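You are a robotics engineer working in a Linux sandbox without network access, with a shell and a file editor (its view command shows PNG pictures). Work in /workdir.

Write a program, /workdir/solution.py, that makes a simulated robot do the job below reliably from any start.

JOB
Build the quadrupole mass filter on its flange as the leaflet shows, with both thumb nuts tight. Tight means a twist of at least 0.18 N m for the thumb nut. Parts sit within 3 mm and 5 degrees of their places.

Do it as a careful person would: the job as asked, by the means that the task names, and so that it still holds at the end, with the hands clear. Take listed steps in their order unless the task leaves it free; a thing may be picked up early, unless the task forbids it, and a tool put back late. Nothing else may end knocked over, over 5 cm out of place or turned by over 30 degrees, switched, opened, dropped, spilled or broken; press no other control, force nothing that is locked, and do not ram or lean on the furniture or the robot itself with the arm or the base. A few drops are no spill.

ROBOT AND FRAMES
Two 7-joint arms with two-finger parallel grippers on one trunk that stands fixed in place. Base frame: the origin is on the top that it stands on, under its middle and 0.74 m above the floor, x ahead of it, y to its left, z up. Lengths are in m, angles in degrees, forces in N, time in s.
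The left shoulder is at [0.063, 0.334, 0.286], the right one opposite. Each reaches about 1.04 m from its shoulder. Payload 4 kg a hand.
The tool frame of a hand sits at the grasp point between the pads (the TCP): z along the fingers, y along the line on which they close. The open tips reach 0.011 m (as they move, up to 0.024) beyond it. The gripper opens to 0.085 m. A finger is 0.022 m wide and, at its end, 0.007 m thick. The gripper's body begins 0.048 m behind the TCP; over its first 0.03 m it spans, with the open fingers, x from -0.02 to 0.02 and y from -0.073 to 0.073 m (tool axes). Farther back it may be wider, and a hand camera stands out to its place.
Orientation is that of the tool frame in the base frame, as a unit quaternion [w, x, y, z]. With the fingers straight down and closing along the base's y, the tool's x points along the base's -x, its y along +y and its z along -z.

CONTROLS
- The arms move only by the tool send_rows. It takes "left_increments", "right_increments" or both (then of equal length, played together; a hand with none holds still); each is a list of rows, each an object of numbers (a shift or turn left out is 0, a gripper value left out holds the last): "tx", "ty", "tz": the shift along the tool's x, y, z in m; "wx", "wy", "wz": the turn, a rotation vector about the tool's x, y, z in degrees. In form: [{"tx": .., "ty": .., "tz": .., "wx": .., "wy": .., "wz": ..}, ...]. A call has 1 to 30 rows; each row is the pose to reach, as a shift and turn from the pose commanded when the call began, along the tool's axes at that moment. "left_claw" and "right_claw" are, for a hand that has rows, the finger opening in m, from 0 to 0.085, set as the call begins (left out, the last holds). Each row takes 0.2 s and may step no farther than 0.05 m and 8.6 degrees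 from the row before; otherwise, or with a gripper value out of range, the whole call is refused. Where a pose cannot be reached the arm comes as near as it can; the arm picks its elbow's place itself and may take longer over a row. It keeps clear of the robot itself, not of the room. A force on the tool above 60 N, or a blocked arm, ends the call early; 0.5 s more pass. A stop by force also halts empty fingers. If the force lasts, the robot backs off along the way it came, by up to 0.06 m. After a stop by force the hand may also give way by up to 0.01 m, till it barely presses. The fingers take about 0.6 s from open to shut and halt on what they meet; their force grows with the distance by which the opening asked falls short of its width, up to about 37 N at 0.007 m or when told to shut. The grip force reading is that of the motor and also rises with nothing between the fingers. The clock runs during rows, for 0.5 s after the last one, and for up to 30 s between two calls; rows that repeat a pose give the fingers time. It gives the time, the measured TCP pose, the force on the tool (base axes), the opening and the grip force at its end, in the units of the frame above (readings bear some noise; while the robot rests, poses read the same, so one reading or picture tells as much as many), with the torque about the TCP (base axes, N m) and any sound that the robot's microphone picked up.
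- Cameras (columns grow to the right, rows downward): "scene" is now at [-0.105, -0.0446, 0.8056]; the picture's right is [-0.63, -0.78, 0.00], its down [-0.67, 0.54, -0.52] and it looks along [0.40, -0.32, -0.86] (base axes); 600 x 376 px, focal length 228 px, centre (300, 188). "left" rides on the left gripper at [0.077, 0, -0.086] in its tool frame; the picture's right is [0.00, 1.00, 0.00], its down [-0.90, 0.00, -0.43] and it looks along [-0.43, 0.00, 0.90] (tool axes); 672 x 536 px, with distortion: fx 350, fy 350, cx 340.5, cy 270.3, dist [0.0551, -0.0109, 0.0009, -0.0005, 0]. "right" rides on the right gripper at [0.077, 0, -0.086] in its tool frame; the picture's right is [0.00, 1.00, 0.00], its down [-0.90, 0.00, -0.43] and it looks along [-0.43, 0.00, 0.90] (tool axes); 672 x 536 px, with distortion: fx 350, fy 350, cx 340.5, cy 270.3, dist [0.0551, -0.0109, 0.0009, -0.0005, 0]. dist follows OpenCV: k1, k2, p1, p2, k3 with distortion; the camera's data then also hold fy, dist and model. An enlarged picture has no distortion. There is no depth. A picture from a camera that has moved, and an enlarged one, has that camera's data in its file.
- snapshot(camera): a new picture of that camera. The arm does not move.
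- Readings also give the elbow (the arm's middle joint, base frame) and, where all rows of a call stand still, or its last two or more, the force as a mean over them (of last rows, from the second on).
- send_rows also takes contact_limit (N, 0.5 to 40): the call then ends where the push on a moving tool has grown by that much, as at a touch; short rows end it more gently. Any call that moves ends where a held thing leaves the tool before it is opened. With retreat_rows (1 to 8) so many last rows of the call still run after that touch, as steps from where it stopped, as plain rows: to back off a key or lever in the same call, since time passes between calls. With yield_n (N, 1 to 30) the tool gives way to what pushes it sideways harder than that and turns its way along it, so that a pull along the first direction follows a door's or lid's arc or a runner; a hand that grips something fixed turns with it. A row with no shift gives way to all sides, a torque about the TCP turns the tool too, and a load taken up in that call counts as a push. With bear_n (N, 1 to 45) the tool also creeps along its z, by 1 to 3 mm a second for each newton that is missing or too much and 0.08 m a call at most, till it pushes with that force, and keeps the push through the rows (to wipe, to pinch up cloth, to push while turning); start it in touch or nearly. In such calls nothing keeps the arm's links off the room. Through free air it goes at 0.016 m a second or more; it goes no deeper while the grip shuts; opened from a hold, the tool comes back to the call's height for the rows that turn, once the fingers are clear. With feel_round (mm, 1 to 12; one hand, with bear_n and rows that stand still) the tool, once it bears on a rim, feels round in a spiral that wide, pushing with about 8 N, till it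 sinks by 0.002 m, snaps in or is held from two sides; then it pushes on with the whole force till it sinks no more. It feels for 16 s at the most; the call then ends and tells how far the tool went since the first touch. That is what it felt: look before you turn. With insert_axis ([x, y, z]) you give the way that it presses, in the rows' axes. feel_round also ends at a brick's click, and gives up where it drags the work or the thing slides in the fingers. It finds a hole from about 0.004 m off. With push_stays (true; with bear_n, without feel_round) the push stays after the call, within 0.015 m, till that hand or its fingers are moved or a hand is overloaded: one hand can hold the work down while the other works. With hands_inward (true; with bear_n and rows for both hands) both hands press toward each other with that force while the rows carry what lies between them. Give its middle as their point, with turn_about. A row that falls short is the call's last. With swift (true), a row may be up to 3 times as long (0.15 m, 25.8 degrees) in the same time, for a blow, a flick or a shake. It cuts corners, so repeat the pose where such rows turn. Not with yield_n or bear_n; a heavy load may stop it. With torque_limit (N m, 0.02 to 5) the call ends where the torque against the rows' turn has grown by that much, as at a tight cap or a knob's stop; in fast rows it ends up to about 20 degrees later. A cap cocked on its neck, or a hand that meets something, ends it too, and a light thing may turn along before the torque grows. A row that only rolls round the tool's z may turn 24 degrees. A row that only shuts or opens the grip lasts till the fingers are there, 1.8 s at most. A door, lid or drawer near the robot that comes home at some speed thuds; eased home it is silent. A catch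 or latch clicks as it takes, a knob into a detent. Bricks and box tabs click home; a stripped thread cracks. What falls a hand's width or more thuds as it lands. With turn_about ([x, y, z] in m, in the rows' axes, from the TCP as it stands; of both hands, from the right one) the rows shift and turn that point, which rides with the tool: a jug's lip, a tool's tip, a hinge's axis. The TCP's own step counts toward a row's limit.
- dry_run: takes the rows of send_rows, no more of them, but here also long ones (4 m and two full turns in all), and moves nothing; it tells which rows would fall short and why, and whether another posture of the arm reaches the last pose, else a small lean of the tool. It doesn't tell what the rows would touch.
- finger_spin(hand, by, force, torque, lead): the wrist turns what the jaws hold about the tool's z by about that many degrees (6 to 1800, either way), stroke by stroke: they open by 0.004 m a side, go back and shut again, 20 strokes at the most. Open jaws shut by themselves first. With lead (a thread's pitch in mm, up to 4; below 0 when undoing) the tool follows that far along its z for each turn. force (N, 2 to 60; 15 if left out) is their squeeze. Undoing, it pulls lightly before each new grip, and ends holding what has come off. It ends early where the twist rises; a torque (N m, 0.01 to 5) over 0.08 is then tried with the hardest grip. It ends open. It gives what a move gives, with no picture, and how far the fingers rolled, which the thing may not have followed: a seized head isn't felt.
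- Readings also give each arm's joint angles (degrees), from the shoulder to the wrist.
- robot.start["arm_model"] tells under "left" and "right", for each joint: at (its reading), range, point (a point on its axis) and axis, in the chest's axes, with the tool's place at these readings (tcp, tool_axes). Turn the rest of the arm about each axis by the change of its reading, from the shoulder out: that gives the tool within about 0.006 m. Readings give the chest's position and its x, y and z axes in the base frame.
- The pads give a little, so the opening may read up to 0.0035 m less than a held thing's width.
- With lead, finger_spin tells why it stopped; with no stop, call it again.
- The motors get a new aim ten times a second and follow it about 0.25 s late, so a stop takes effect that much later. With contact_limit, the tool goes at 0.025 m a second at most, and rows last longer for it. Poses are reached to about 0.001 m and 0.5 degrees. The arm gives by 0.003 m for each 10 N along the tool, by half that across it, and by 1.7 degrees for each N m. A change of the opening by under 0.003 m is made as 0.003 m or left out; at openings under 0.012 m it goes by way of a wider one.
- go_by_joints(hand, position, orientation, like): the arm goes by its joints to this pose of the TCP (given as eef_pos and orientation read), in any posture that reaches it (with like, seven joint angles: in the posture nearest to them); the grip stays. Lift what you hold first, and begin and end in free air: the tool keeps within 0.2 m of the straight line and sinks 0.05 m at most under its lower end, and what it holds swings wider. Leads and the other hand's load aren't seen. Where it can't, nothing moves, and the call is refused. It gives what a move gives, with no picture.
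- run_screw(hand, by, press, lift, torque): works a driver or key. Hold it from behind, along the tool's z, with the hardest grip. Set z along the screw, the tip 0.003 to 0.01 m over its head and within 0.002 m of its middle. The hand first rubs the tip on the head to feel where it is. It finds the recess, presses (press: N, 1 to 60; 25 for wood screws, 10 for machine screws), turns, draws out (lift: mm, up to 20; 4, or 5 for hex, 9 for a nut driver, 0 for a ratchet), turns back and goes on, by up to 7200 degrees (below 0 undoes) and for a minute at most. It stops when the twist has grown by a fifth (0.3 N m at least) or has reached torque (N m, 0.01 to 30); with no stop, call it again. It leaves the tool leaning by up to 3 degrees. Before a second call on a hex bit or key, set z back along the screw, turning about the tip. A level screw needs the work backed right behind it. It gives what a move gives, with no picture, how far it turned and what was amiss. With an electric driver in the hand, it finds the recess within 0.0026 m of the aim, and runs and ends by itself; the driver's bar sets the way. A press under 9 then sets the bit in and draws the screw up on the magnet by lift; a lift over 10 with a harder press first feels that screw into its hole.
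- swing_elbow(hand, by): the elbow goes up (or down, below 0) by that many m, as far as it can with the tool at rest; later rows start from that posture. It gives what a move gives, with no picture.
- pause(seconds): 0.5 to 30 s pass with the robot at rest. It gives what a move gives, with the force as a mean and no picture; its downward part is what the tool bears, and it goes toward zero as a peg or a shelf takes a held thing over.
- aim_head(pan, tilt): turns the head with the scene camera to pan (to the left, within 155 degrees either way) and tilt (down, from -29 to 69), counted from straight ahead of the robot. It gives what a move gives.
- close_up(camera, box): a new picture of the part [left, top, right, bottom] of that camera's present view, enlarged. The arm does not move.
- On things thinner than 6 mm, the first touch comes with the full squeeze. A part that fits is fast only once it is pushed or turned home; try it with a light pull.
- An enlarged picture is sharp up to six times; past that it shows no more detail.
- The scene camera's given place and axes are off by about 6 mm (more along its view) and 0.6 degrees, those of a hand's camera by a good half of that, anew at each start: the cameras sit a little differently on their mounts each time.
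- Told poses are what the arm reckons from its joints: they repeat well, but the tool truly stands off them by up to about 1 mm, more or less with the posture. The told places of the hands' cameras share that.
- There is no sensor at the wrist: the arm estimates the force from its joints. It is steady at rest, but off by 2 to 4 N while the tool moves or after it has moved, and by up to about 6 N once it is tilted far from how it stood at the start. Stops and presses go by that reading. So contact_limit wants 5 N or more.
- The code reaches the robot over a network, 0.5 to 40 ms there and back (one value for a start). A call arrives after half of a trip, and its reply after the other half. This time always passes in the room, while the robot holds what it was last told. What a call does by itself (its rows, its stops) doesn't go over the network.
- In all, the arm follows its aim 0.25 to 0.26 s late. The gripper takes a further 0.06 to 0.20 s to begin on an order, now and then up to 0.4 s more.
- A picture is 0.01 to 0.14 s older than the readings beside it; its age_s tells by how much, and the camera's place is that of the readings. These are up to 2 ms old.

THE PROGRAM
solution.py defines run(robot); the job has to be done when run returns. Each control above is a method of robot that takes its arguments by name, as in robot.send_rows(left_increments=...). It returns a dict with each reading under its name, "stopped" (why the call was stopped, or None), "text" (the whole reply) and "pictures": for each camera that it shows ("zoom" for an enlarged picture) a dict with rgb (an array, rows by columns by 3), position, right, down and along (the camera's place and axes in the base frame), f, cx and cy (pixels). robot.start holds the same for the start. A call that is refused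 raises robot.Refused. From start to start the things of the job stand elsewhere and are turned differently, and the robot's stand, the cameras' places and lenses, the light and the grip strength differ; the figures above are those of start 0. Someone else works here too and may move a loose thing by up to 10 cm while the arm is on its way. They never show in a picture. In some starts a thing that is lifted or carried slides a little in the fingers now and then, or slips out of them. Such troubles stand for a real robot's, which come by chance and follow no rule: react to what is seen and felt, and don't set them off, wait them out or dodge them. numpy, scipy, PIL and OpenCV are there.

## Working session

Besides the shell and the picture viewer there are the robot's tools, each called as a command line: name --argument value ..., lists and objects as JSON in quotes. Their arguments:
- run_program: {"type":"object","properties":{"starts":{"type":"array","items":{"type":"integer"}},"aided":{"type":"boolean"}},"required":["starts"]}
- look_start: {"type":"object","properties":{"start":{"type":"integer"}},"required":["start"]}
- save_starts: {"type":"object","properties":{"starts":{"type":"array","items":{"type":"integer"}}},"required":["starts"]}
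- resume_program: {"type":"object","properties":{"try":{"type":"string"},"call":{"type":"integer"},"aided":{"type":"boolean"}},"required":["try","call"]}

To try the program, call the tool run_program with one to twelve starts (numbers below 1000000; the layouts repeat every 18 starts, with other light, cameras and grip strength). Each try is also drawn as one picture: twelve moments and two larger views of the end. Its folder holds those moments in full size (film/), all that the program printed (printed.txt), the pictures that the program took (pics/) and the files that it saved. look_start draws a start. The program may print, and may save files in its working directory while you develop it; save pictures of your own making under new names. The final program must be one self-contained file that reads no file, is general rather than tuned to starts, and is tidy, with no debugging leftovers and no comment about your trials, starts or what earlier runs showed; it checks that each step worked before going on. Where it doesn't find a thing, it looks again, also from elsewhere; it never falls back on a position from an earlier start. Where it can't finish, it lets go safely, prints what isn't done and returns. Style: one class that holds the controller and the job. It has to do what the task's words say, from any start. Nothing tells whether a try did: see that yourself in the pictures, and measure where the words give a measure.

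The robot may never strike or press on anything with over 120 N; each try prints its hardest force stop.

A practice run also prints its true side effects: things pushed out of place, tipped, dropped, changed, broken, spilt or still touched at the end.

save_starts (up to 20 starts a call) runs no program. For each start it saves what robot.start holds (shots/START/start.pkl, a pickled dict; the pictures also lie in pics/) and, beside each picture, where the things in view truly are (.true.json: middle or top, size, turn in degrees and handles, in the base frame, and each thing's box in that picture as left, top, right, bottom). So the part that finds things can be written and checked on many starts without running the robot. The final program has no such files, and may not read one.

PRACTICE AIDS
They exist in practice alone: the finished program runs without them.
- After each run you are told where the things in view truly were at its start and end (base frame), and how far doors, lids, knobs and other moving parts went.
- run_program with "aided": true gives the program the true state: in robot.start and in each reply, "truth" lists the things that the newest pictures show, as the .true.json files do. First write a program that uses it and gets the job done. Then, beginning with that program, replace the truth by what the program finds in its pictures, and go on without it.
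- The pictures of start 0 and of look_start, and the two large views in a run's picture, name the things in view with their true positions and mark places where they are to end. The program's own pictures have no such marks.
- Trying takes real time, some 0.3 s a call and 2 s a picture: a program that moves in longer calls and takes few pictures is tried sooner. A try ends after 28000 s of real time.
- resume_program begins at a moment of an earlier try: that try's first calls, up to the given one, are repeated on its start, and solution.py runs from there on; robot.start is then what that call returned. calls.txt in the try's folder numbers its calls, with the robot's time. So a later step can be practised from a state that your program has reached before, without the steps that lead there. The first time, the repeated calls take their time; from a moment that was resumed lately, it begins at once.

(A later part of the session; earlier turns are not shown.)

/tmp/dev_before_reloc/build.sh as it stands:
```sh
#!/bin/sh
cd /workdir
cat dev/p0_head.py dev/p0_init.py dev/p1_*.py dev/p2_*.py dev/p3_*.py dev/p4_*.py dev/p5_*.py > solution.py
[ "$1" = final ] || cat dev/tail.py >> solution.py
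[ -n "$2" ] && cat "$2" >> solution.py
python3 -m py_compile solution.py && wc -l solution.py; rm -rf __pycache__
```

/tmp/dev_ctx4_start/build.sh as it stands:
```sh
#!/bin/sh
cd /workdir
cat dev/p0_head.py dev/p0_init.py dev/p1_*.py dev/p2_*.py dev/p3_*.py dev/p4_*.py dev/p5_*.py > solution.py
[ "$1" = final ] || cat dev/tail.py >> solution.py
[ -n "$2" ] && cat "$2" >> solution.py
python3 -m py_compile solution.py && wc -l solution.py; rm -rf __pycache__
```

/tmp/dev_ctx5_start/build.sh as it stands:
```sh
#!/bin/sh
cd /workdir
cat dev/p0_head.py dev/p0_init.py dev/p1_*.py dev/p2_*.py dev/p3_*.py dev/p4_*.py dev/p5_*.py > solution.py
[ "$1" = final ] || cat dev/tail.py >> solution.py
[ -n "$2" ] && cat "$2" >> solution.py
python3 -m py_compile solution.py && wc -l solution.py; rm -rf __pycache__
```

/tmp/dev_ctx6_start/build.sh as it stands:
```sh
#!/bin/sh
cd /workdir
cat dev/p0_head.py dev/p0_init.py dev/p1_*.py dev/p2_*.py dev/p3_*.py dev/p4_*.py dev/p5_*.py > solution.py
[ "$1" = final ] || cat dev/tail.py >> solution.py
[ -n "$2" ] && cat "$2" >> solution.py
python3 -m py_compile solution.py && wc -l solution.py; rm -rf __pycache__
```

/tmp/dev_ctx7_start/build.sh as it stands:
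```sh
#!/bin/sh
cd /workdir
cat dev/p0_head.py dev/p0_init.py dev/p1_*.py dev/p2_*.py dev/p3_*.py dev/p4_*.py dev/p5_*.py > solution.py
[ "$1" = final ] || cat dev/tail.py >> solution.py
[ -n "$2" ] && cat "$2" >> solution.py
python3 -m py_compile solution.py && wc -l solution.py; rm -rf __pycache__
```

```bash
cd /workdir; sed -n 201,440p dev/p3_look.py
```

```text
                edges = self.uncovered(edges, place, picture, self.seated_solids(self.flange))
                points, along = self.visible_edges(edges, place, picture.pose[:3, 3])
                strokes = self.project(picture, np.stack([points - 3 * MM * along, points + 3 * MM * along], axis=1))
                cv2.polylines(clear, list(strokes.round().astype(np.int32)), False, 0)
            picture.margin = cv2.distanceTransform(clear, cv2.DIST_L2, 3)
        if kind == "rod" and abs(pose[2, 2]) < 0.7:
            picture = self.golden(picture)
            picture.model = EDGES["rod outline"]
        return picture

    def fit_lying(self, pictures, kind, pose):
        """The rough pose of a part on its side, which may lean on something or lie on top of it."""
        def fit(guess, shift, twist, ways):
            return self.fit(pictures, pictures[0].model, guess, (*shift, PARTS[kind].height / MM / 12), (5, twist, 0.01),
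                            (ways, guess[:3, :3]), middle_of(kind, guess), self.fixtures())

        middle, way = middle_of(kind, pose), unit(pose[:3, 2] * (1, 1, 0))
        level, sight = np.cross(way, UP), unit(pictures[0].pose[:3, 3] - middle)
        flat = frame(middle, np.column_stack([np.cross(level, way), level, way])) @ frame(-PARTS[kind].height / 2 * UP)
        flat = self.grounded(pictures[0], kind, flat, 0.05)
        fits = [fit(flat, (0.5, 1.5), 0.5, flat[:3, :3])]
        fits[0].merit += 0.06
        for tip, lift in product((-25, 0, 25), (0.006, 0.022)):
            guess = self.nudged(flat, middle_of(kind, flat), np.r_[lift * sight, np.radians(tip) * level])
            fits.append(fit(guess, (8, 2), 9, np.column_stack([sight, level, way])))
        return max(fits, key=lambda one: one.merit).pose

    def fit_part(self, pictures, kind, pose, shift, twist, unsure=False):
        """Fits what shows of a part; its distance from the first camera is the least certain.

        If its pose is unsure, it may be upside down, lie crosswise or lean, though a plate is likeliest to lie flat.
        """
        model, edges, upright, screens = PARTS[kind], pictures[0].model, abs(pose[2, 2]) > 0.7, self.fixtures()
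        shifts, twists = (shift, shift, 2.5 * shift), (twist, twist, 0.01 if model.round else 4)
        fits, ways = [], [pose]
        if unsure and not model.either_way:
            ways.append(flipped(kind, pose))
        if unsure and kind == "spacer" and not upright:
            ways.append(self.nudged(pose, middle_of(kind, pose), np.r_[0, 0, 0, np.pi / 2 * UP]))
        for way in ways:
            if unsure and not upright:
                way = self.fit_lying(pictures, kind, way)
            pivot = middle_of(kind, way) + upright * np.sign(way[2, 2]) * way[:3, 2] * model.height / 2
            sight = rotation(swing(UP, pictures[0].pose[:3, 3] - pivot))
            fits.append(self.fit(pictures, edges, way, shifts, twists, (sight, way[:3, :3]), pivot, screens))
            if model.round:
                fits[-1].pose = self.grounded(pictures[0], kind, fits[-1].pose, (5 if len(pictures) == 1 else 2) * MM)
            elif kind in self.astray:
                flat = self.nudged(way, pivot, np.r_[0, 0, 0, swing(way[:3, 2], way[2, 2] * UP)])
                flat = self.grounded(pictures[0], kind, flat, 20 * MM)
                fits.append(self.fit(pictures, edges, flat, (shift, shift, 0.3), (0.2, 0.2, 4), screens=screens))
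                fits[-1].evidence *= 1.15
                for tip in (-40, 40) if unsure and max(fit.support for fit in fits) < 0.7 else ():
                    leaning = self.nudged(flat, pivot, np.r_[12 * MM * sight[:, 2], np.radians(tip) * flat[:3, 0]])
                    fits.append(self.fit(pictures, edges, leaning, (3.5, 3.5, 6), (10, 6, 4), (sight, leaning[:3, :3]),
                                         screens=screens))
        best = max(fits, key=lambda fit: fit.evidence)
        sunk = max(0, -gaps([best.pose], np.array(SOLIDS[kind]), TABLE[None]).min())
        sight = middle_of(kind, best.pose) - pictures[0].pose[:3, 3]
        best.pose = shifted(best.pose, sight * sunk / sight[2])
        return best

    def sightings(self, picture, kind, middle, reach):
        """The fits of all that looks like a part of a kind."""
        model, astray = PARTS[kind], kind in self.astray
        for rest, how in self.rests(kind, middle):
            shown = self.suited(picture, kind, rest)
            shift, twist, least = (1.2, 1.5, 0.42 if rest[2, 2] > 0.7 else 0.36) if model.round else (2, 10, 0.55)
            guesses = [self.grounded(picture, kind, guess, 10 * MM * (astray and model.round))
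                       for guess in self.search([shown], shown.model, rest, middle, reach, 200 if astray else 40, **how)
                       if self.has_colour(picture, kind, guess) and abs(self.drop(kind, guess)) < 40 * MM]
            for guess in guesses[:self.left(kind) + (6 if astray else 3)]:
                fit = self.fit_part([shown], kind, guess, shift, twist, astray)
                if fit.support > least and self.has_colour(picture, kind, fit.pose):
                    yield SimpleNamespace(kind=kind, first_look=picture, looks=[], **vars(fit))

    def find_parts(self, picture, kinds, middle, reach):
        """The parts of these kinds that show in a picture; where two fits overlap, the better founded one."""
        found = [one for kind in kinds for one in self.sightings(picture, kind, middle, reach)]
        kept, taken = [], np.vstack([TABLE, placed(SOLIDS["flange"][0], self.flange), self.seated_solids(self.flange)])
        for one in sorted(found, key=lambda one: -one.evidence):
            free = gaps([one.pose], np.array(SOLIDS[one.kind]), taken).min() > -8 * MM
            if free and sum(other.kind == one.kind for other in kept) < self.left(one.kind) and not any(
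                    self.overlays(picture, one, other) for other in kept):
                kept.append(one)
                taken = np.vstack([taken, placed(SOLIDS[one.kind], one.pose)])
        return kept

    def overlays(self, picture, one, other):
        """Whether a part's highest face shows just where another part does."""
        eye, top = picture.pose[:3, 3], max((pose[:3, 3] for pose in (one.pose, flipped(one.kind, one.pose))),
                                            key=lambda point: point[2])
        return not self.in_sight(top[None] + 0.2 * unit(top - eye), eye, placed(SOLIDS[other.kind], other.pose))[0]

    def left(self, kind):
        """How many parts of a kind are still to be put in."""
        return sum(s.kind == kind for s in STEPS[len(self.seated):])

    def known(self, kind):
        return [one for one in self.loose if one.kind == kind]

    def forget(self, one):
        """Strikes a loose part from what is known, along with any earlier sighting of it."""
        middle = middle_of(one.kind, one.pose)
        self.loose = [other for other in self.loose
                      if other.kind != one.kind or norm(middle_of(other.kind, other.pose) - middle) > 10 * MM]

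    def survey(self, place, kinds, attempt):
        """Looks at a place from above, and renews what is known of the boards and parts there.

        A part that no longer shows is kept in mind until all of its kind have been seen elsewhere.
        """
        place, roll = np.r_[place[:2], 0.03], (0, 60, -60, 110, -110)[attempt % 5]
        hand = self.watch(place, 0.33, [(0, tilt, roll) for tilt in (5, -8, 18, 30, -20)])
        if hand is None:
            return
        picture = self.look(hand, place, 0.135, self.leaflet)
        for name in {PARTS[kind].board for kind in kinds}:
            for fit in self.spot([picture], name, place, 0.25, 3)[:1]:
                if fit.support > 0.5:
                    self.boards[name] = fit.pose
        found = self.find_parts(picture, [kind for kind in kinds if self.left(kind)], place, 0.18)
        for one in found:
            self.forget(one)
        unseen, self.loose = self.loose, self.loose + found
        for one in unseen:
            sure = len(self.known(one.kind)) - len(self.doubtful(one.kind))
            if norm((one.pose[:3, 3] - place)[:2]) < 0.15 and sure > self.left(one.kind):
                self.forget(one)

    def doubtful(self, kind):
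        """Those parts of a kind that has gone astray that one look from above does not place for sure."""
        def plain(one):
            upright = one.pose[2, 2] > (0.9 if PARTS[kind].round else 0.999)
            return upright and PARTS[kind].either_way and abs(self.drop(kind, one.pose)) < 1.5 * MM

        return [one for one in self.known(kind) if kind in self.astray and not one.looks and not plain(one)]

    def examine(self, one):
        """Looks at a part from a second side; it is forgotten unless both looks show it."""
        kind, middle, screens = one.kind, middle_of(one.kind, one.pose), self.obstacles(one)[1:]
        points, first = carry(one.pose, EDGES[kind][::4, :3] * MM), unit(one.first_look.pose[:3, 3] - middle)
        length = one.pose[:3, 2] * PARTS[kind].round * norm(one.pose[:2, 2])

        def worth(eye):
            apart = unit(eye - middle) - first
            return 12 * self.in_sight(points, eye, screens).mean() * min(norm(apart - length * (apart @ length)), 0.4)

        hand = self.watch(middle, 0.25, [(bearing, 25, 0) for bearing in range(0, 360, 30)], worth=worth)
        self.forget(one)
        if hand:
            pictures = one.first_look, self.look(hand, outline(kind, one.pose), 25 * MM)
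            looks = [self.suited(picture, kind, one.pose) for picture in pictures]
            fit = self.fit_part(looks, kind, one.pose, 2, 8, unsure=True)
            one = SimpleNamespace(kind=kind, looks=looks, **vars(fit))
            if one.support > 0.44:
                self.forget(one)
                self.loose.append(one)

    def locate(self, kind, attempt):
        """Finds the loose parts of a kind: where one was lost, on their board, or anywhere on the table.

        With each second attempt it looks at one more place before it settles for what it has seen.
        Parts that have fallen over are given alone, since they may be in the way of the others.
        """
        board = PARTS[kind].board
        kinds = [other for other in PARTS if PARTS[other].board == board]
        places = [self.astray[kind]] if kind in self.astray else []
        places += [self.boards[board][:3, 3]] if board in self.boards else self.leads[board]
        raster = np.array([(x, y, 0) for x, y in product(np.arange(0.06, 0.9, 0.16), (-0.32, -0.15, 0.02))
                           if np.hypot(x, y) > 0.1])
        places += sorted(raster, key=lambda place: norm(place - (places or [self.flange[:3, 3]])[0]))
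        for number, place in enumerate(places):
            if number == 1:
                self.astray.setdefault(kind, places[0])
            self.survey(place, kinds, attempt)
            for middle in [middle_of(kind, one.pose) for one in self.doubtful(kind)[:1]]:
                if norm((middle - place)[:2]) > 0.07:
                    self.survey(middle, kinds, attempt)
            for one in self.doubtful(kind)[::-1]:
                self.examine(one)
            known = self.known(kind)[-self.left(kind):]
            if known and number >= attempt // 2:
                known = [one for one in known if one.pose[2, 2] < 0.9] or known
                if number:
                    self.astray[kind] = max(known, key=lambda one: one.merit).pose[:3, 3]
                return known
        raise RuntimeError(f"no {kind} is to be seen")

    def check_grip(self, hand):
        """Sees how the held part lies between the fingers, and renews what is known of it."""
        kind, tool, screens = self.held.kind, self.tool(hand), self.seated_solids(self.flange)
        pose, pivot = tool @ self.held.pose, carry(tool, (fingertip(PARTS[kind].width) - 5 * MM) * UP)

        def fit(guess, slide, swivel):
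            return self.fit([picture], EDGES[kind], guess, (slide, 0.3 + slide / 15, slide),
                            (min(swivel, 1.5), swivel, min(swivel, 1.5)), (tool[:3, :3], tool[:3, :3]), pivot, screens)

        picture = self.look(hand, outline(kind, pose), 10 * MM)
        best, far = fit(pose, 0.6, 0.5), fit(pose, 3, 5)
        if far.merit > best.merit + 0.02:
            best = max(far, fit(far.pose, 1, 0.8), key=lambda fit: fit.merit)
        if best.support < 0.55:
            picture = self.look(hand, outline(kind, pose), 35 * MM)
            guesses = [self.nudged(pose, pivot, np.r_[0, 0, 0, np.radians(degrees) * tool[:3, 1]])
                       for degrees in range(-40, 41, 8)]
            far = max((fit(fit(guess, 6, 4).pose, 1, 0.8) for guess in guesses), key=lambda fit: fit.merit)
            if far.support > best.support + 0.12:
                best = far
        if best.support < 0.35:
            raise RuntimeError(f"the {kind} cannot be made out between the fingers")
        self.held.pose = inv(tool) @ best.pose

    def inspect(self, step):
        """The pose of a part on its stud or in its hole, at whatever height; None if it is not there."""
        twist = 0.3 if PARTS[step.kind].round else 1.0
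        upper = EDGES[step.kind][EDGES[step.kind][:, 2] > PARTS[step.kind].height / MM - 20]
        for attempt in range(3):
            hand = self.watch(carry(self.flange, 0.09 * UP), 0.23, FLANGE_VIEWS[2 * attempt:])
            if not (hand and self.measure_flange(hand)):
                continue
            poses = [self.flange @ frame(np.r_[step.seat[:2], height])
                     for height in np.arange(step.seat[2], step.entry + 3 * MM, 3 * MM)]
            picture = self.look(hand, [outline(step.kind, pose) for pose in (poses[0], poses[-1])], 5 * MM)
            fits = []
            for pose in poses:
                fits.append(self.fit([picture], upper, pose, (0.8, 0.8, 1.2), (twist, twist, twist / 2),
                                     screens=self.seated_solids(self.flange)))
                if fits[-1].support > 0.7:
                    break
            best = max(fits, key=lambda fit: fit.merit)
            if best.support > (0.38 if self.has_colour(picture, step.kind, best.pose) else 0.55):
                return best.pose
        return None
```

```bash
cd /workdir; cat dev/p4_hand.py
```

```text
    # ---- Taking and putting ----

    @staticmethod
    def grips(kind):
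        """Ways to hold a part: a cost, and the tool's pose in the part's frame.

        The lean of a long part is hard to make out if the camera sees it from its end.
        """
        model = PARTS[kind]
        rim = (4 if kind == "nut" else 2) * MM
        axis = np.outer(np.arange(rim, model.height - rim + 0.1 * MM, 0.5 * MM), UP)
        offsets = (0, 2, -2, 4.5, -4.5, 7, -7) if model.round else (0, 12, -12, 33, -33)
        leans = (0, 12, -12, 24, -24, 36, -36, 48, -48) + (60, -60, 72, -72, 90) * model.round
        for lean, offset, (rank, depth) in product(leans, offsets, enumerate(model.depths)):
            axes, tip = down(0, lean), np.array([offset * MM, 0, model.height - depth])
            cost = 0.4 * rank + abs(lean) / (30 if lean > 0 else 16) + abs(offset) / (3 if model.round else 25)
            if model.round:
                x, _, z = ((axis - tip) @ axes).T
                bite = 0.5 * np.sum((np.abs(x) < 10 * MM) & (z < -MM))
                cost += 6 / min(bite, 8) + 3 * (model.long and 20 < lean < 55) if bite > 3 else np.inf
            if cost < np.inf and (depth > 0 or depth + 11 * MM * abs(axes[0, 2]) > 5.5 * MM):
                yield cost, frame(tip - axes[:, 2] * fingertip(model.width), axes)

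    @staticmethod
    def spins(kind):
        return [frame(axes=turn("z", degrees)) for degrees in range(0, 360, 15 if PARTS[kind].round else 180)]

    @staticmethod
    def above(tool, height):
        """The tool drawn back upward, in the plane between its fingers."""
        return shifted(tool, height * unit(UP - tool[:3, 1] * tool[2, 1]))

    def placings(self, hand, step, grip):
        """Ways to bring a part so held to its seat, the best first: a cost, its spin, and how high it is let go."""
        model, options, others = PARTS[step.kind], [], self.obstacles()
        own = hand_solids(model.width, model.width + 7 * MM)
        lowest = (THREAD_START - 3 * MM if step.kind == "nut" else step.seat[2] + MM)
        heights = lowest + np.array([0, 2, 4, 7, 10, 13, 16, 20, 24, 28, 34, 42, 52, 65, 80, 100, 130]) * MM
        heights = np.r_[heights[heights < step.entry], step.entry + 10 * MM]
        for spin in self.spins(step.kind):
            tools = [self.flange @ frame(np.r_[step.seat[:2], height]) @ spin @ grip for height in heights]
            strain = max(self.strain(hand, tools[0]), self.strain(hand, tools[-1]))
            if strain < np.inf:
                gap = np.minimum.accumulate(gaps(tools, own, others).min(1)[::-1])[::-1]
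                costs = np.where((gap > MM) & (heights <= step.latest), strain + (heights - lowest) / 0.04, np.inf)
                costs += 1.5 * np.exp(-gap / (2 * MM))
                options.append((costs.min(), spin, heights[costs.argmin()]))
        return sorted((option for option in options if option[0] < np.inf), key=lambda option: option[0])

    def attitudes(self, kind, grip):
        """Ways to put a part so held on the table: a cost, and its pose over the origin.

        It may stand, lie on its side, or lean so far toward its underside that it tips onto it.
        """
        model, own = PARTS[kind], hand_solids(PARTS[kind].width, PARTS[kind].width + 7 * MM)
        for tilt in (0,) + (90, -90) * model.round + (35, -35, 55, -55) * (not model.either_way):
            rest = frame(axes=turn("y", tilt)) @ frame(-model.height / 2 * UP)
            sunk = gaps([rest], np.array(SOLIDS[kind]), TABLE[None]).min()
            fall = max(0, sunk - gaps([rest @ grip], own, TABLE[None]).min())
            lean = angle((rest @ grip)[:3, 2], -UP)
            if lean < 80 and fall < 15 * MM:
                yield abs(tilt) / 25 + (lean / 50) ** 2 + 150 * fall, shifted(rest, (fall - sunk) * UP)

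    def grasps(self, parts, step, detour):
        """Ways to take one of the parts, the best first.

        With a direct grasp the part can go into its seat; with any other it has to be set down first, at the
        cost of a detour. Each way is worked out only when it is the cheapest left: first its hand, then its opening.
        """
        model, queue, known, order = PARTS[step.kind], [], {}, count()

        def offer(cost, **details):
            if cost < np.inf:
                heappush(queue, (cost, next(order), SimpleNamespace(**details)))

        def onward(hand, hold):
            if (hand, id(hold)) not in known:
                seats = self.placings(hand, step, hold) if angle(hold[:3, 2], -UP) < (75 if model.long else 50) else []
                known[hand, id(hold)] = [min((option[0] for option in options), default=np.inf)
                                         for options in (seats, self.attitudes(step.kind, hold))]
            return known[hand, id(hold)]

        same, over = np.eye(4), flipped(step.kind, np.eye(4))
        for one, (cost, hold) in product(parts, self.grips(step.kind)):
            lever = abs(carry(hold, fingertip(model.width) * UP)[2] - model.height / 2) * norm(one.pose[:2, 2])
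            for end in (same, over):
                if (one.pose @ end)[2, 2] > -0.6:
                    offer(cost + 60 * lever - one.merit, part=one, end=end if model.either_way else same,
                          hold=hold if model.either_way else end @ hold)
        while queue:
            cost, _, grasp = heappop(queue)
            if hasattr(grasp, "opening"):
                yield grasp
            elif hasattr(grasp, "hand"):
                tools = [self.above(grasp.part.pose @ grasp.grip, height * MM) for height in (0, 7, 16, 30, 50)]
                for play, extra in ((12 * MM, 0), (6 * MM, 0.7), (3.5 * MM, 2.5)):
                    gap = gaps(tools, hand_solids(model.width, model.width + play), self.obstacles(grasp.part)).min(0)
                    if gap.min() > 0 and self.strain(grasp.hand, tools[-1]) < np.inf:
                        seat, table = onward(grasp.hand, grasp.hold)
                        direct = seat < np.inf
                        extra += 1.5 * np.exp(-gap / (2 * MM)).sum() + (seat if direct else table + detour)
                        offer(cost + extra, opening=model.width + play, direct=direct, **vars(grasp))
            else:
                for spin, hand in product(self.spins(step.kind), SHOULDER):
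                    grip = grasp.end @ spin @ grasp.hold
                    tool = grasp.part.pose @ grip
                    if tool[2, 2] < -0.55:
                        extra = self.strain(hand, tool) + 0.5 * (hand in self.parked) + 2 * abs(tool[2, 1])
                        offer(cost + extra, hand=hand, grip=grip, **vars(grasp))

    def approach(self, parts, step, detour):
        """Brings a hand over one of the parts and gives the grasp, once a close look agrees with it.

        Gives None if there is no way to take any of them.
        """
        model, refused = PARTS[step.kind], list(self.missed)
        for _ in range(6):
            for grasp in self.grasps(parts, step, detour):
                one, tool = grasp.part, grasp.part.pose @ grasp.grip
                if len(refused) < 100 and not any(alike(tool, other, 8 * MM) for other in refused):
                    if self.travel(grasp.hand, self.above(tool, 50 * MM), [tool], grasp.opening):
                        break
                    refused.append(tool)
            else:
                return None
            picture = self.look(grasp.hand, outline(one.kind, one.pose), (10 if one.pose[2, 2] > 0.99 else 22) * MM)
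            looks = [self.suited(picture, one.kind, one.pose)] + one.looks
            fit = self.fit_part(looks, one.kind, one.pose, 1.5, 2 if model.round else 4)
            if fit.support > 0.48:
                one.pose = fit.pose
            elif not one.looks:
                parts = [other for other in parts if other is not one]
                self.forget(one)
                if not parts:
                    raise RuntimeError(f"the {step.kind} is not where it was seen")
                continue
            if alike(one.pose @ grasp.grip, tool, 2.5 * MM):
                return grasp
            parts = [one]
        raise RuntimeError(f"the looks at the {step.kind} do not agree")

    def sweep(self, one, axes, way):
        """The tool's poses as its shut fingers come down behind a part and push it along a way; None without room."""
        fingers, body, others = hand_solids(0, 0), placed(SOLIDS[one.kind], one.pose), self.obstacles(one)
        ahead, backs = unit(way), np.arange(0.09, -0.01, -0.003)
        for depth in np.array([45, 28, 12, 7, 4, 2, 0.7, -2, -6]) * MM:
            tip = middle_of(one.kind, one.pose) + (11 * MM * norm(axes[:2, 2]) - depth) * UP
            tool = frame(tip - fingertip(0) * axes[:, 2], axes)
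            if gaps([tool], fingers, TABLE[None]).min() < 0.5 * MM:
                continue
            met = gaps([shifted(tool, -back * ahead) for back in backs], fingers, body).min(1) < -1.2 * MM
            behind = shifted(tool, -(backs[met.argmax()] + 9 * MM) * ahead)
            descent = [shifted(behind, height * UP) for height in (0.04, 0.025, 0.01, 0)]
            stops = descent + [shifted(behind, share * (way + 8 * MM * ahead)) for share in np.linspace(0.1, 1, 10)]
            if met.any() and gaps(descent, fingers, body).min() > MM and gaps(stops, fingers, others).min() > 0.5 * MM:
                return stops
        return None

    def push(self, one):
        """Pushes a part to where there is more room; one that is hemmed in just so far that it rests in another way."""
        middle, others, options = middle_of(one.kind, one.pose), self.obstacles(one)[1:], []
        for bearing, length in product(range(0, 360, 10), (0.025, 0.05, 0.09)):
            way = length * turn("z", bearing)[:, 0]
            slid = [shifted(one.pose, share * way + 2 * MM * UP) for share in np.linspace(0.1, 1, 7)]
            jam = max(0, -gaps(slid, np.array(SOLIDS[one.kind]), others).min())
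            if jam < 4 * MM or length < 0.05:
                room = gaps([frame(middle + way)], solid(-10, 150, radius=120)[None], others).min()
                aside = max(abs((middle + way - self.flange[:3, 3])[1] + 0.02) - 0.07, 0)
                cost = 60 * aside - 40 * room + 400 * jam + 4 * (length < 0.05) + 2 * self.dice.random()
                for hand, quarter, lean in product(SHOULDER, range(0, 360, 90), (0, 15, 35)):
                    axes = down(bearing + quarter, lean)
                    options.append((cost + self.strain(hand, frame(middle, axes)) + lean / 25, hand, axes, way))
        for cost, hand, axes, way in sorted(options, key=lambda option: option[0])[:600]:
            stops = cost < np.inf and self.sweep(one, axes, way)
            if stops and self.travel(hand, stops[0], stops[1:], opening=0):
                self.move(hand, stops[3], 0.004, contact_limit=8)
                self.move(hand, shifted(self.aim[hand], (stops[-1] - stops[3])[:3, 3]), 0.005, contact_limit=12)
                self.move(hand, shifted(self.aim[hand], -5 * MM * unit(way)))
                self.rise(hand)
                self.forget(one)
                self.astray[one.kind] = middle + way
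                return
        raise RuntimeError(f"there is no way to take the {one.kind}")

    def take(self, grasp):
        """Goes down to a part and shuts the fingers on it; where a thin one leaves them little, they brush what is under it."""
        hand, one, model = grasp.hand, grasp.part, PARTS[grasp.part.kind]
        shallow = model.height < 5 * MM and abs(carry(grasp.hold, fingertip(model.width) * UP)[2] - 1.5 * MM) < 2 * MM
        tool = shifted(one.pose @ grasp.grip, -1.8 * MM * shallow * UP)
        self.missed.append(tool)
        self.move(hand, self.above(tool, 25 * MM))
        self.move(hand, tool, 0.005, contact_limit=8)
        if distance(self.tool(hand), tool) > 2.5 * MM:
            raise RuntimeError(f"the fingers met something on their way to the {one.kind}")
        self.move(hand, self.aim[hand], opening=0 if model.round else model.width - 12 * MM)
        self.forget(one)
        if abs(self.now[hand + "_gripper_width"] - model.width) > 2.5 * MM:
            self.move(hand, self.aim[hand], opening=grasp.opening)
            raise RuntimeError(f"the fingers did not shut on the {one.kind}")
        self.held, self.missed = SimpleNamespace(kind=one.kind, hand=hand, pose=inv(grasp.hold)), []

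    def carry_to_flange(self, step):
        """Takes the held part to where the camera sees the flange past it, and measures the flange."""
        hand, model = self.held.hand, PARTS[step.kind]
        own = np.vstack([hand_solids(model.width, model.width)[:7], placed(SOLIDS[step.kind], self.held.pose)])
        for attempt in range(3):
            options, points = [], carry(self.flange, EDGES["flange"][:, :3] * MM)
            for cost, spin, _ in self.placings(hand, step, inv(self.held.pose))[:3]:
                for x, y in product(np.arange(-0.12, 0.13, 0.04), repeat=2):
                    tool = shifted(self.seat_pose(step, spin, 0.18), (x, y, 0.02 * attempt))
                    camera = SimpleNamespace(**{**vars(self.lenses[hand]), "pose": tool @ self.lenses[hand].pose})
                    shown = np.all(np.abs(self.project(camera, points) / camera.centre - 1) < 0.9, axis=1)
                    shown &= self.in_sight(points, camera.pose[:3, 3],
                                           np.vstack([placed(own, tool), self.seated_solids(self.flange)]))
                    way = distance(self.aim[hand], tool) + np.hypot(x, 2 * y)
                    if shown.mean() > 0.4:
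                        options.append((cost + self.strain(hand, tool) - 6 * min(shown.mean(), 0.85) + 4 * way, tool))
            options = [tool for cost, tool in sorted(options, key=lambda option: option[0])[:8] if cost < np.inf]
            there = attempt < 2 and any(self.travel(hand, tool) for tool in options)
            there = there or self.watch(carry(self.flange, 0.06 * UP), 0.36, FLANGE_VIEWS[attempt:], [hand])
            if there and self.measure_flange(hand):
                return
        raise RuntimeError(f"the {step.kind} cannot be brought to the flange")

    def seat_pose(self, step, spin, height, aside=(0, 0)):
        """The tool's pose with the held part over its seat."""
        return self.flange @ frame(np.r_[step.seat[:2] + aside, height]) @ spin @ inv(self.held.pose)

    def held_height(self):
        """How high over the table the held part's underside is; of a plate, at the higher of its holes."""
        pose = inv(self.flange) @ self.tool(self.held.hand) @ self.held.pose
        return pose[2, 3] + abs(pose[2, 0]) * (0 if PARTS[self.held.kind].round else 34 * MM)

    def in_line(self, step):
        """Whether the held part is so near the axis of its seat that to steer it there forces nothing."""
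        pose = inv(self.flange) @ self.tool(self.held.hand) @ self.held.pose
        return norm((pose[:3, 3] - step.seat)[:2]) < 7 * MM and angle(pose[:3, 2], UP) < 15

    def ease_past(self, step, spin, edge, attempt):
        """Lowers the held part past an edge at some height, and tells whether it got past.

        Later attempts aim a little aside. Where the part is caught, it goes on in a small helix.
        """
        def ring(radius, phase):
            return radius * np.array([np.cos(phase), np.sin(phase)])

        if not self.in_line(step):
            return False
        hand, aside = self.held.hand, ring(min(attempt, 1.5) * 0.5 * MM, 2.4 * attempt)
        spin = spin @ frame(axes=turn("z", (0, 0, 0.6, -0.6)[attempt % 4]))
        self.move(hand, self.seat_pose(step, spin, edge + 3 * MM, aside), 3 * MM, contact_limit=10)
        below = self.seat_pose(step, spin, edge - 6 * MM, aside)
        if not self.move(hand, below, 1.5 * MM, contact_limit=6):
            heights = self.held_height() - 0.2 * MM * np.arange(14)
            self.play(hand, [self.seat_pose(step, spin, height, aside + ring(1.1 * MM, 1.1 * i))
                             for i, height in enumerate(heights)] + [self.seat_pose(step, spin, heights[-1], aside)])
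            self.move(hand, below, 1.5 * MM, contact_limit=6)
        self.check_grip(hand)
        return self.in_line(step) and self.held_height() < edge - 3.5 * MM

    def enter(self, step):
        """Starts the held part onto the studs or into its hole; gives its spin and how high it is to be let go."""
        hand = self.held.hand
        for attempt in range(4):
            for _ in range(3):
                for _, spin, release in self.placings(hand, step, inv(self.held.pose))[:8]:
                    hover = self.seat_pose(step, spin, step.entry + 10 * MM)
                    if self.travel(hand, hover, [self.seat_pose(step, spin, release)]):
                        break
                else:
                    raise RuntimeError(f"the {step.kind} cannot go into its seat as it is held")
                self.check_grip(hand)
                if distance(self.seat_pose(step, spin, step.entry + 10 * MM), hover) < 2 * MM:
                    break
            if self.ease_past(step, spin, step.entry, attempt):
                return spin, release
            self.move(hand, shifted(self.aim[hand], 18 * MM * UP), 0.005)
            self.carry_to_flange(step)
        raise RuntimeError(f"the {step.kind} does not go in")

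    def lower(self, step, spin, release):
        """Slides the held part down its guide, lets it go and draws the hand clear."""
        hand = self.held.hand
        if step.entry > STUD_STEP > release - MM and self.held_height() > STUD_STEP - 3 * MM:
            attempts = 8 if step.latest < STUD_STEP else 1
            any(self.ease_past(step, spin, STUD_STEP, attempt) for attempt in range(attempts))
        if release < self.held_height() - MM and self.in_line(step):
            self.move(hand, self.seat_pose(step, spin, release), 0.004, contact_limit=8)
        self.let_go()
        self.rise(hand)

    def rise(self, hand):
        """Draws a hand straight up: until it and what it holds are over the studs if it is near them, else a little."""
        tool = self.aim[hand]
        lowest = outline(self.held.kind, tool @ self.held.pose)[:, 2].min() if self.held else tool[2, 3] - 0.03
        near = norm((tool - self.flange)[:2, 3]) < 0.12
        self.move(hand, shifted(tool, UP * max(0.03, near * (0.17 - lowest))))

    def free_spots(self):
        """Poses on the table for the held part, the best first."""
        hand, kind, grip = self.held.hand, self.held.kind, inv(self.held.pose)
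        width, others, options = PARTS[kind].width, self.obstacles()[1:], []
        own = np.vstack([hand_solids(width, width + 7 * MM), placed(SOLIDS[kind], self.held.pose)])
        spots = [frame(self.flange[:3, 3] * (1, 1, 0) + (x, y, 0))
                 for x, y in product(np.arange(-0.18, 0.19, 0.03), np.arange(-0.12, 0.04, 0.03))]
        crowding = -gaps(spots, solid(0, 100, radius=50)[None], others).min(1) / 0.02 + self.dice.random(len(spots))
        for (cost, rest), i, yaw in product(self.attitudes(kind, grip), np.argsort(crowding)[:12], range(0, 360, 30)):
            pose = spots[i] @ frame(axes=turn("z", yaw)) @ rest
            cost += crowding[i] + self.strain(hand, pose @ grip)
            if cost < np.inf and gaps([pose @ grip], own, others).min() > 8 * MM:
                options.append((cost, pose))
        return [pose for _, pose in sorted(options, key=lambda option: option[0])]

    def set_down(self):
        """Puts the held part on a free spot of the table, from where it can be taken anew."""
        with suppress(RuntimeError):
            self.check_grip(self.held.hand)
        hand, kind, grip = self.held.hand, self.held.kind, inv(self.held.pose)
        for pose in self.free_spots()[:60]:
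            if self.travel(hand, shifted(pose @ grip, 30 * MM * UP), [pose @ grip]):
                self.move(hand, shifted(pose @ grip, -2 * MM * UP), 0.004, contact_limit=6)
                break
        else:
            self.move(hand, shifted(self.aim[hand], -self.aim[hand][2, 3] * UP), 0.004, contact_limit=6)
        self.astray[kind] = self.let_go()
        self.released.pop()
        self.rise(hand)
```

```bash
cd /workdir; cat dev/p5_job.py; cat dev/tail.py; cat dev/dim.py
```

```text
    # ---- The job ----

    def prepare(self):
        """Finds the flange and the boards, and calibrates the hands' cameras."""
        for hand in SHOULDER:
            self.park(hand)
        self.find_leaflet()
        for pan, tilt in ((-25, 60), (-40, 55), (0, 55), (-10, 68)):
            self.robot.aim_head(pan=pan, tilt=tilt)
            pictures, middle = self.overview(), np.array([0.42, -0.15, 0])
            for board in self.leads:
                self.leads[board] = [fit.pose[:3, 3] for fit in self.spot(pictures, board, middle, 0.6, 4)[:2]]
            for fit in self.spot(pictures, "flange", middle, 0.55, 4)[:2]:
                self.flange = fit.pose
                if fit.support > 0.4 and all(self.calibrate(hand) or self.calibrate(hand) for hand in ("right", "left")):
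                    return
            for hand in SHOULDER:
                self.park(hand)
        raise RuntimeError("the flange is not to be seen")

    def recover(self):
        """After a setback: puts down what is held, and draws the working hand clear."""
        for _ in range(3):
            with suppress(*self.setbacks):
                if self.held:
                    self.rise(self.held.hand)
                    self.set_down()
        for hand in SHOULDER:
            if hand not in self.parked and not self.held:
                self.rise(hand)

    def install(self, step):
        """Puts a part into its seat; each round begins with a look at how far that has come."""
        self.released = []
        for attempt in range(16):
            try:
                near = any(norm((place - self.flange[:3, 3])[:2]) < 0.09 for place in self.released)
                pose = self.inspect(step) if near else None
                height = None if pose is None else (inv(self.flange) @ pose)[2, 3]
                if pose is None:
                    self.fetch(step, self.locate(step.kind, attempt))
                elif height < step.seat[2] + 1.8 * MM + 0.04 * PARTS[step.kind].height:
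                    self.seated.append(step)
                    return
                elif step.kind == "nut" and height < THREAD_START + 2 * MM:
                    self.run_down(step, height)
                else:
                    self.free(step, pose)
            except self.setbacks as setback:
                print(f"Setback: {setback}.")
                self.recover()
        raise RuntimeError(f"the {step.kind} is not in its seat")

    def fetch(self, step, parts):
        """Brings one of the parts to its seat or, if that cannot be done, to where it can be taken better."""
        grasp = self.approach(parts, step, detour=5) if len(self.missed) < 2 else None
        if grasp is None:
            self.missed = []
            self.push(max(parts, key=lambda one: one.merit))
            return
        self.take(grasp)
        if not self.move(grasp.hand, shifted(self.aim[grasp.hand], 36 * MM * UP), 0.008, contact_limit=15):
            raise RuntimeError(f"the {step.kind} does not come free")
        if grasp.direct:
            self.carry_to_flange(step)
            self.lower(step, *self.enter(step))
        else:
            self.set_down()

    def free(self, step, pose):
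        """Takes hold of a part that hangs above its seat, and works it down."""
        grasp = self.approach([SimpleNamespace(kind=step.kind, pose=pose, merit=0, looks=[])], step, np.inf)
        if grasp is None:
            self.missed = []
            raise RuntimeError(f"the {step.kind} hangs where it cannot be taken")
        self.take(grasp)
        held = inv(self.flange) @ self.aim[grasp.hand] @ self.held.pose
        spin = frame(axes=turn("z", azimuth(held[:3, 0])))
        options = self.placings(grasp.hand, step, grasp.hold)
        release = min(options, key=lambda option: norm(option[1] - spin))[2]
        any(self.ease_past(step, spin, max(held[2, 3], release + 6 * MM), attempt) for attempt in range(4))
        self.lower(step, spin, release)

    def straddle(self, step, height):
        """Sets open fingers round a nut on its stud, with room to turn; gives the hand."""
        model = PARTS["nut"]
        place = carry(self.flange, np.r_[step.seat[:2], height + model.height - 10 * MM + fingertip(model.width)])
        tools = {hand: frame(place, down(azimuth(SHOULDER[hand] - place) + 60)) for hand in SHOULDER}
        for hand in sorted(tools, key=lambda hand: self.strain(hand, tools[hand]) + (hand in self.parked)):
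            if self.travel(hand, shifted(tools[hand], 25 * MM * UP), [tools[hand]], model.width + 10 * MM):
                if self.move(hand, tools[hand], 0.004, contact_limit=8):
                    return hand
                break
        raise RuntimeError("the fingers do not get round the nut")

    def run_down(self, step, height):
        """Spins a nut down its thread until it meets the lens."""
        hand = self.straddle(step, height)
        lowest = self.aim[hand][2, 3] - (height - step.seat[2]) - MM
        for _ in range(6):
            self.now = self.robot.finger_spin(hand=hand, by=720, force=15, torque=0.25, lead=1.0)
            self.aim[hand] = self.tool(hand)
            if self.now["stopped"] or self.aim[hand][2, 3] < lowest:
                break
        self.rise(hand)
        self.unwind(hand)

    def wring(self, step):
        """Turns a seated nut on with the hardest grip, and tells whether it is tight.

        It is, once it bears twice the twist that is asked for, or stands still while its corners prise the fingers open.
        """
        hand = self.straddle(step, step.seat[2])
        self.move(hand, self.aim[hand], opening=0)
        slack = self.robot.pause(seconds=0.5)[hand + "_wrist_torque"][2]
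        twists, widths, tight = [0.0], [self.now[hand + "_gripper_width"]], False
        while not tight and len(twists) < 22 and self.move(hand, self.aim[hand] @ frame(axes=turn("z", 5))):
            twists.append(self.now[hand + "_wrist_torque"][2] - slack)
            widths.append(self.now[hand + "_gripper_width"])
            prised = widths[-1] > min(widths) + 0.6 * MM and np.ptp(twists) > TIGHT
            tight = prised or min(twists[-2:]) > 2.3 * TIGHT
        self.move(hand, self.aim[hand], opening=PARTS["nut"].width + 10 * MM)
        self.rise(hand)
        self.unwind(hand)
        return tight

    def tighten(self, step):
        for attempt in range(5):
            try:
                self.inspect(step)
                if attempt:
                    self.run_down(step, step.seat[2] + MM)
                if self.wring(step):
                    return
            except self.setbacks as setback:
                print(f"Setback: {setback}.")
                self.recover()
        raise RuntimeError("a thumb nut is not tight")

    def build(self):
        try:
            self.prepare()
            self.locate("rod", 0)
            for step in STEPS:
                self.install(step)
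            for step in STEPS[-2:]:
                self.tighten(step)
            print("The mass filter is built, and both thumb nuts are tight.")
        except self.setbacks as failure:
            missing = [step.kind for step in STEPS[len(self.seated):]] + ["tightening the nuts"]
            print(f"Not finished: {failure}. Still to do: {', '.join(missing)}.")
            self.recover()
        for hand in SHOULDER:
            with suppress(*self.setbacks):
                self.park(hand)


def run(robot):
    Builder(robot).build()


# ---- DEV HOOKS ----
import time as _t, pickle as _p, traceback as _tb
np.set_printoptions(precision=1, suppress=True, linewidth=200)
_TQ = []; _LOG = open("dev.txt", "w"); _N = [0]; _PICS = []
_NAME = {'entrance lens':'entrance lens','white pole collar':'white collar','pink pole collar':'pink collar','exit lens':'exit lens','pole rod':'rod','long sleeve':'sleeve','short spacer':'spacer','thumb nut':'nut'}
def _d(T): return 'None' if T is None else '%s y%.1f t%.1f' % (T[:3, 3] * 1e3, azimuth(T[:3, 0]), angle(T[:3, 2], UP))
def _say(s, *a): print('%6.1f #%d' % (s.now['time'], _N[0]), *a, file=_LOG, flush=True)
def _err(s, kind, T):
    c = carry(T, UP * PARTS[kind].height / 2 + UP * .002 * (kind == 'exit lens')); tr = [t for t in getattr(s, 'truth', []) if _NAME.get(t['name']) == kind]
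    if not tr: return ''
    t = min(tr, key=lambda t: norm(c - t['centre'])); return 'ERR %s tt%s' % ((c - t['centre']) * 1e3, t.get('tilt'))
def _hook(name, after):
    f = getattr(Builder, name)
    def g(s, *a, **k):
        t = _t.process_time()
        try: r = f(s, *a, **k)
        except Exception as e:
            if not getattr(e, 'told', 0): _say(s, 'RAISE in', name, repr(e)); e.told = 1
            raise
        m = after(s, r, *a, **k)
        if m: _say(s, name, m, '(%.1fs)' % (_t.process_time() - t))
        return r
    setattr(Builder, name, g)
def _look(s, r, hand, *a, **k):
    r.number = len(_PICS); _PICS.append(dict(jpg=cv2.imencode('.jpg', np.ascontiguousarray(r.rgb[..., ::-1].clip(0, 255).round().astype('u1')), [1, 93])[1], pose=r.pose, f=r.f, centre=r.centre, margin=cv2.imencode('.png', (r.margin > 0).astype('u1'))[1], tool=s.tool(hand), hand=hand, fits=[], time=s.now['time'], call=_N[0], truth=getattr(s, 'truth', None),
        state=dict(leaflet=s.leaflet, flange=s.flange, boards=dict(s.boards), seated=len(s.seated), astray=dict(s.astray), held=s.held and SimpleNamespace(**vars(s.held)), loose=[SimpleNamespace(kind=o.kind, pose=o.pose, merit=o.merit, support=o.support, looks=[]) for o in s.loose], mounts=dict(s.mounts), lenses={h: dict(pose=l.pose, f=l.f, centre=l.centre) for h, l in s.lenses.items()})))
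    s.last = []
def _fit(s, r, pictures, edges, *a, **k):
  for picture in pictures:
    if hasattr(picture, 'number'): _PICS[picture.number]['fits'].append((s.project(picture, s.visible_edges(edges, r.pose, picture.pose[:3, 3])[0]).astype('f2'), r.support, r.pose)); s.last.append(r.support)
def _sup(s): return 'pic%d sup %s' % (len(_PICS) - 1, ' '.join('%.2f' % v for v in getattr(s, 'last', [])[-6:]))
_hook('look', _look); _hook('fit', _fit)
_hook('play', lambda s, r, h, poses, *a, **k: None if r else 'MISS %s %s off %s F %s J %s' % (h, (s.now['stopped'] or '')[:50], (s.tool(h)[:3, 3] - poses[-1][:3, 3]) * 1e3, s.now[h + '_ft_force'], s.now[h + '_joint angles']))
_hook('in_reach', lambda s, r, h, stops: None if r else 'NO %s %s' % (h, _d(stops[-1])))
_hook('solve_mount', lambda s, r, *a: None) if 0 else None
_hook('calibrate', lambda s, r, h: '%s %s mount %s %s flange %s' % (h, r, s.mounts[h][:3, 3] * 1e3, np.degrees(rotation_vector(s.mounts[h][:3, :3])), _d(s.flange)))
_hook('find_leaflet', lambda s, r: str([(l[:3] * 1e3, azimuth(l[3:6])) for l in s.leaflet]))
_hook('prepare', lambda s, r: str({k: [(v * 1e3).astype(int).tolist() for v in l] for k, l in s.leads.items()}))
_hook('survey', lambda s, r, place, *a: 'pic%d at %s boards %s: ' % (len(_PICS) - 1, place * 1e3, [k[0] for k in s.boards]) + '; '.join('%s %s t%.0f s%.2f' % (o.kind[:4], (middle_of(o.kind, o.pose) * 1e3).astype(int), angle(o.pose[:3, 2], UP), o.support) for o in s.loose if o.kind in (STEPS[len(s.seated)].kind, *s.astray)) + ' TRUE ' + ' '.join('%s t%s' % ((np.array(t['centre']) * 1e3).astype(int), t['tilt']) for t in getattr(s, 'truth', []) if _NAME.get(t['name']) == STEPS[len(s.seated)].kind))
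_hook('approach', lambda s, g, *a, **k: 'NO WAY' if g is None else ('' if g.direct else 'DETOUR ') + '%s %s %s lean %.0f hold %s open %.0f %s %s' % (g.hand, g.part.kind, _d(g.part.pose), angle(g.hold[:3, 2], -UP) * np.sign(-g.hold[0, 2] + 1e-9), carry(g.hold, UP * fingertip(PARTS[g.part.kind].width)) * 1e3, g.opening * 1e3, _sup(s), _err(s, g.part.kind, g.part.pose)))
_hook('examine', lambda s, r, q: 'pic%d %s -> ' % (len(_PICS) - 1, middle_of(q.kind, q.pose) * 1e3) + ''.join('%s az%.0f t%.1f s%.2f %s' % (middle_of(o.kind, o.pose) * 1e3, azimuth(o.pose[:3, 2]), angle(o.pose[:3, 2], UP), o.support, _err(s, o.kind, o.pose)) for o in s.loose[-1:] if o.looks and o.looks[1].number == len(_PICS) - 1))
_hook('push', lambda s, r, o: '%s -> %s' % (middle_of(o.kind, o.pose) * 1e3, s.astray[o.kind] * 1e3))
_hook('take', lambda s, r, g: 'w %.1f' % (s.now[g.hand + '_gripper_width'] * 1e3))
_hook('measure_flange', lambda s, r, h: '%s %s %s' % (r, _d(s.flange), _sup(s)))
_hook('check_grip', lambda s, r, h: '%s in flange %s %s' % (_sup(s), _d(inv(s.flange) @ s.tool(h) @ s.held.pose), _err(s, s.held.kind, s.tool(h) @ s.held.pose)))
_hook('enter', lambda s, r, st: 'spin %.0f release %.1f' % (azimuth(r[0][:3, 0]), r[1] * 1e3))
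_lg = Builder.let_go
def _let(s): _say(s, 'let_go at %.1f F %s' % (s.held_height() * 1e3, s.now[s.held.hand + '_ft_force'])); return _lg(s)
Builder.let_go = _let
_hook('inspect', lambda s, r, st: '%s %s %s %s' % (st.kind, _d(None if r is None else inv(s.flange) @ r), _sup(s), '' if r is None else _err(s, st.kind, r)))
for _n in ('install', 'free', 'run_down', 'tighten'): _hook(_n, lambda s, r, st, *a: 'DONE ' + st.kind)
_hook('set_down', lambda s, r: str({k: v * 1e3 for k, v in s.astray.items()}))
for _n in ('recover', 'carry_to_flange', 'locate', 'travel', 'park'): _hook(_n, lambda s, r, *a, **k: None)
def _wr(s, r, st):
    m = '%s %s' % (r, ' '.join(_TQ)); _TQ.clear(); return m
_hook('wring', _wr)
class _Spy:
    def __init__(s, r): s.r = r; s.start = r.start; s.Refused = r.Refused
    def __getattr__(s, n):
        def g(**k):
            r = getattr(s.r, n)(**k); _N[0] += 1
            if 'truth' in r and n == 'close_up': s.b.truth = r['truth']
            if n == 'finger_spin': _say(s.b, 'spin', r['stopped'], r[k['hand'] + '_eef_pos'], r[k['hand'] + '_wrist_torque'])
            if r.get('sound') or 'thud' in r.get('text', '') or 'crack' in r.get('text', ''): _say(s.b, 'SOUND', [l for l in r['text'].split('\n') if 'thud' in l or 'sound' in l or 'crack' in l])
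            if len(s.b.seated) == 14 and n in ('send_rows', 'pause'): _TQ.extend('%.2f/%.1f' % (r[h + '_wrist_torque'][2], r[h + '_gripper_width'] * 1e3) for h in SHOULDER if r[h + '_gripper_width'] < .027)
            return r
        return g
def run(robot):
    spy = _Spy(robot); b = spy.b = Builder(spy)
    try: b.build()
    except Exception: _tb.print_exc(file=_LOG); print(_tb.format_exc()[-600:])
    finally: _p.dump(_PICS, open('pics.pkl', 'wb')); _say(b, 'END cpu %.0f' % _t.process_time()); _LOG.close()


# ---- DIM HARNESS ----
_run0 = run
def run(robot):
    rng = np.random.default_rng(5); mode = int(robot.start['pictures']['scene']['rgb'][::7, ::7].sum()) % 3
    levels = [dict(left=22, scene=275), dict(left=45, right=45, scene=22), dict(left=275, right=275)][mode]
    white = {c: np.percentile(robot.start['pictures'][c]['rgb'], 70) for c in levels}
    print('LEVELS', levels)
    def spoil(shot, cam):
        if cam in levels:
            w = levels[cam]; im = w * (shot['rgb'] / white[cam]) ** {22: 1.9, 45: 1.45, 275: 1}[w]
            if w < 100: im = im + rng.normal(0, 1.8, im.shape[:2] + (1,)) + rng.normal(0, .8, im.shape)
            shot['rgb'] = im.round().clip(0, 255).astype('u1')
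    for c, shot in robot.start['pictures'].items(): spoil(shot, c)
    class R:
        start = robot.start; Refused = robot.Refused
        def __getattr__(s, n):
            def g(**k):
                r = getattr(robot, n)(**k)
                if n in ('close_up', 'snapshot'):
                    for shot in r['pictures'].values(): spoil(shot, k['camera'])
                return r
            return g
    _run0(R())
```

```bash
cd /workdir; rm -rf runs/*/pics; dev/build.sh dev dev/dim.py; df -h /workdir | tail -1
```

```text
1724 solution.py
/dev/vda        252G  4.7G   77G   6% /
```

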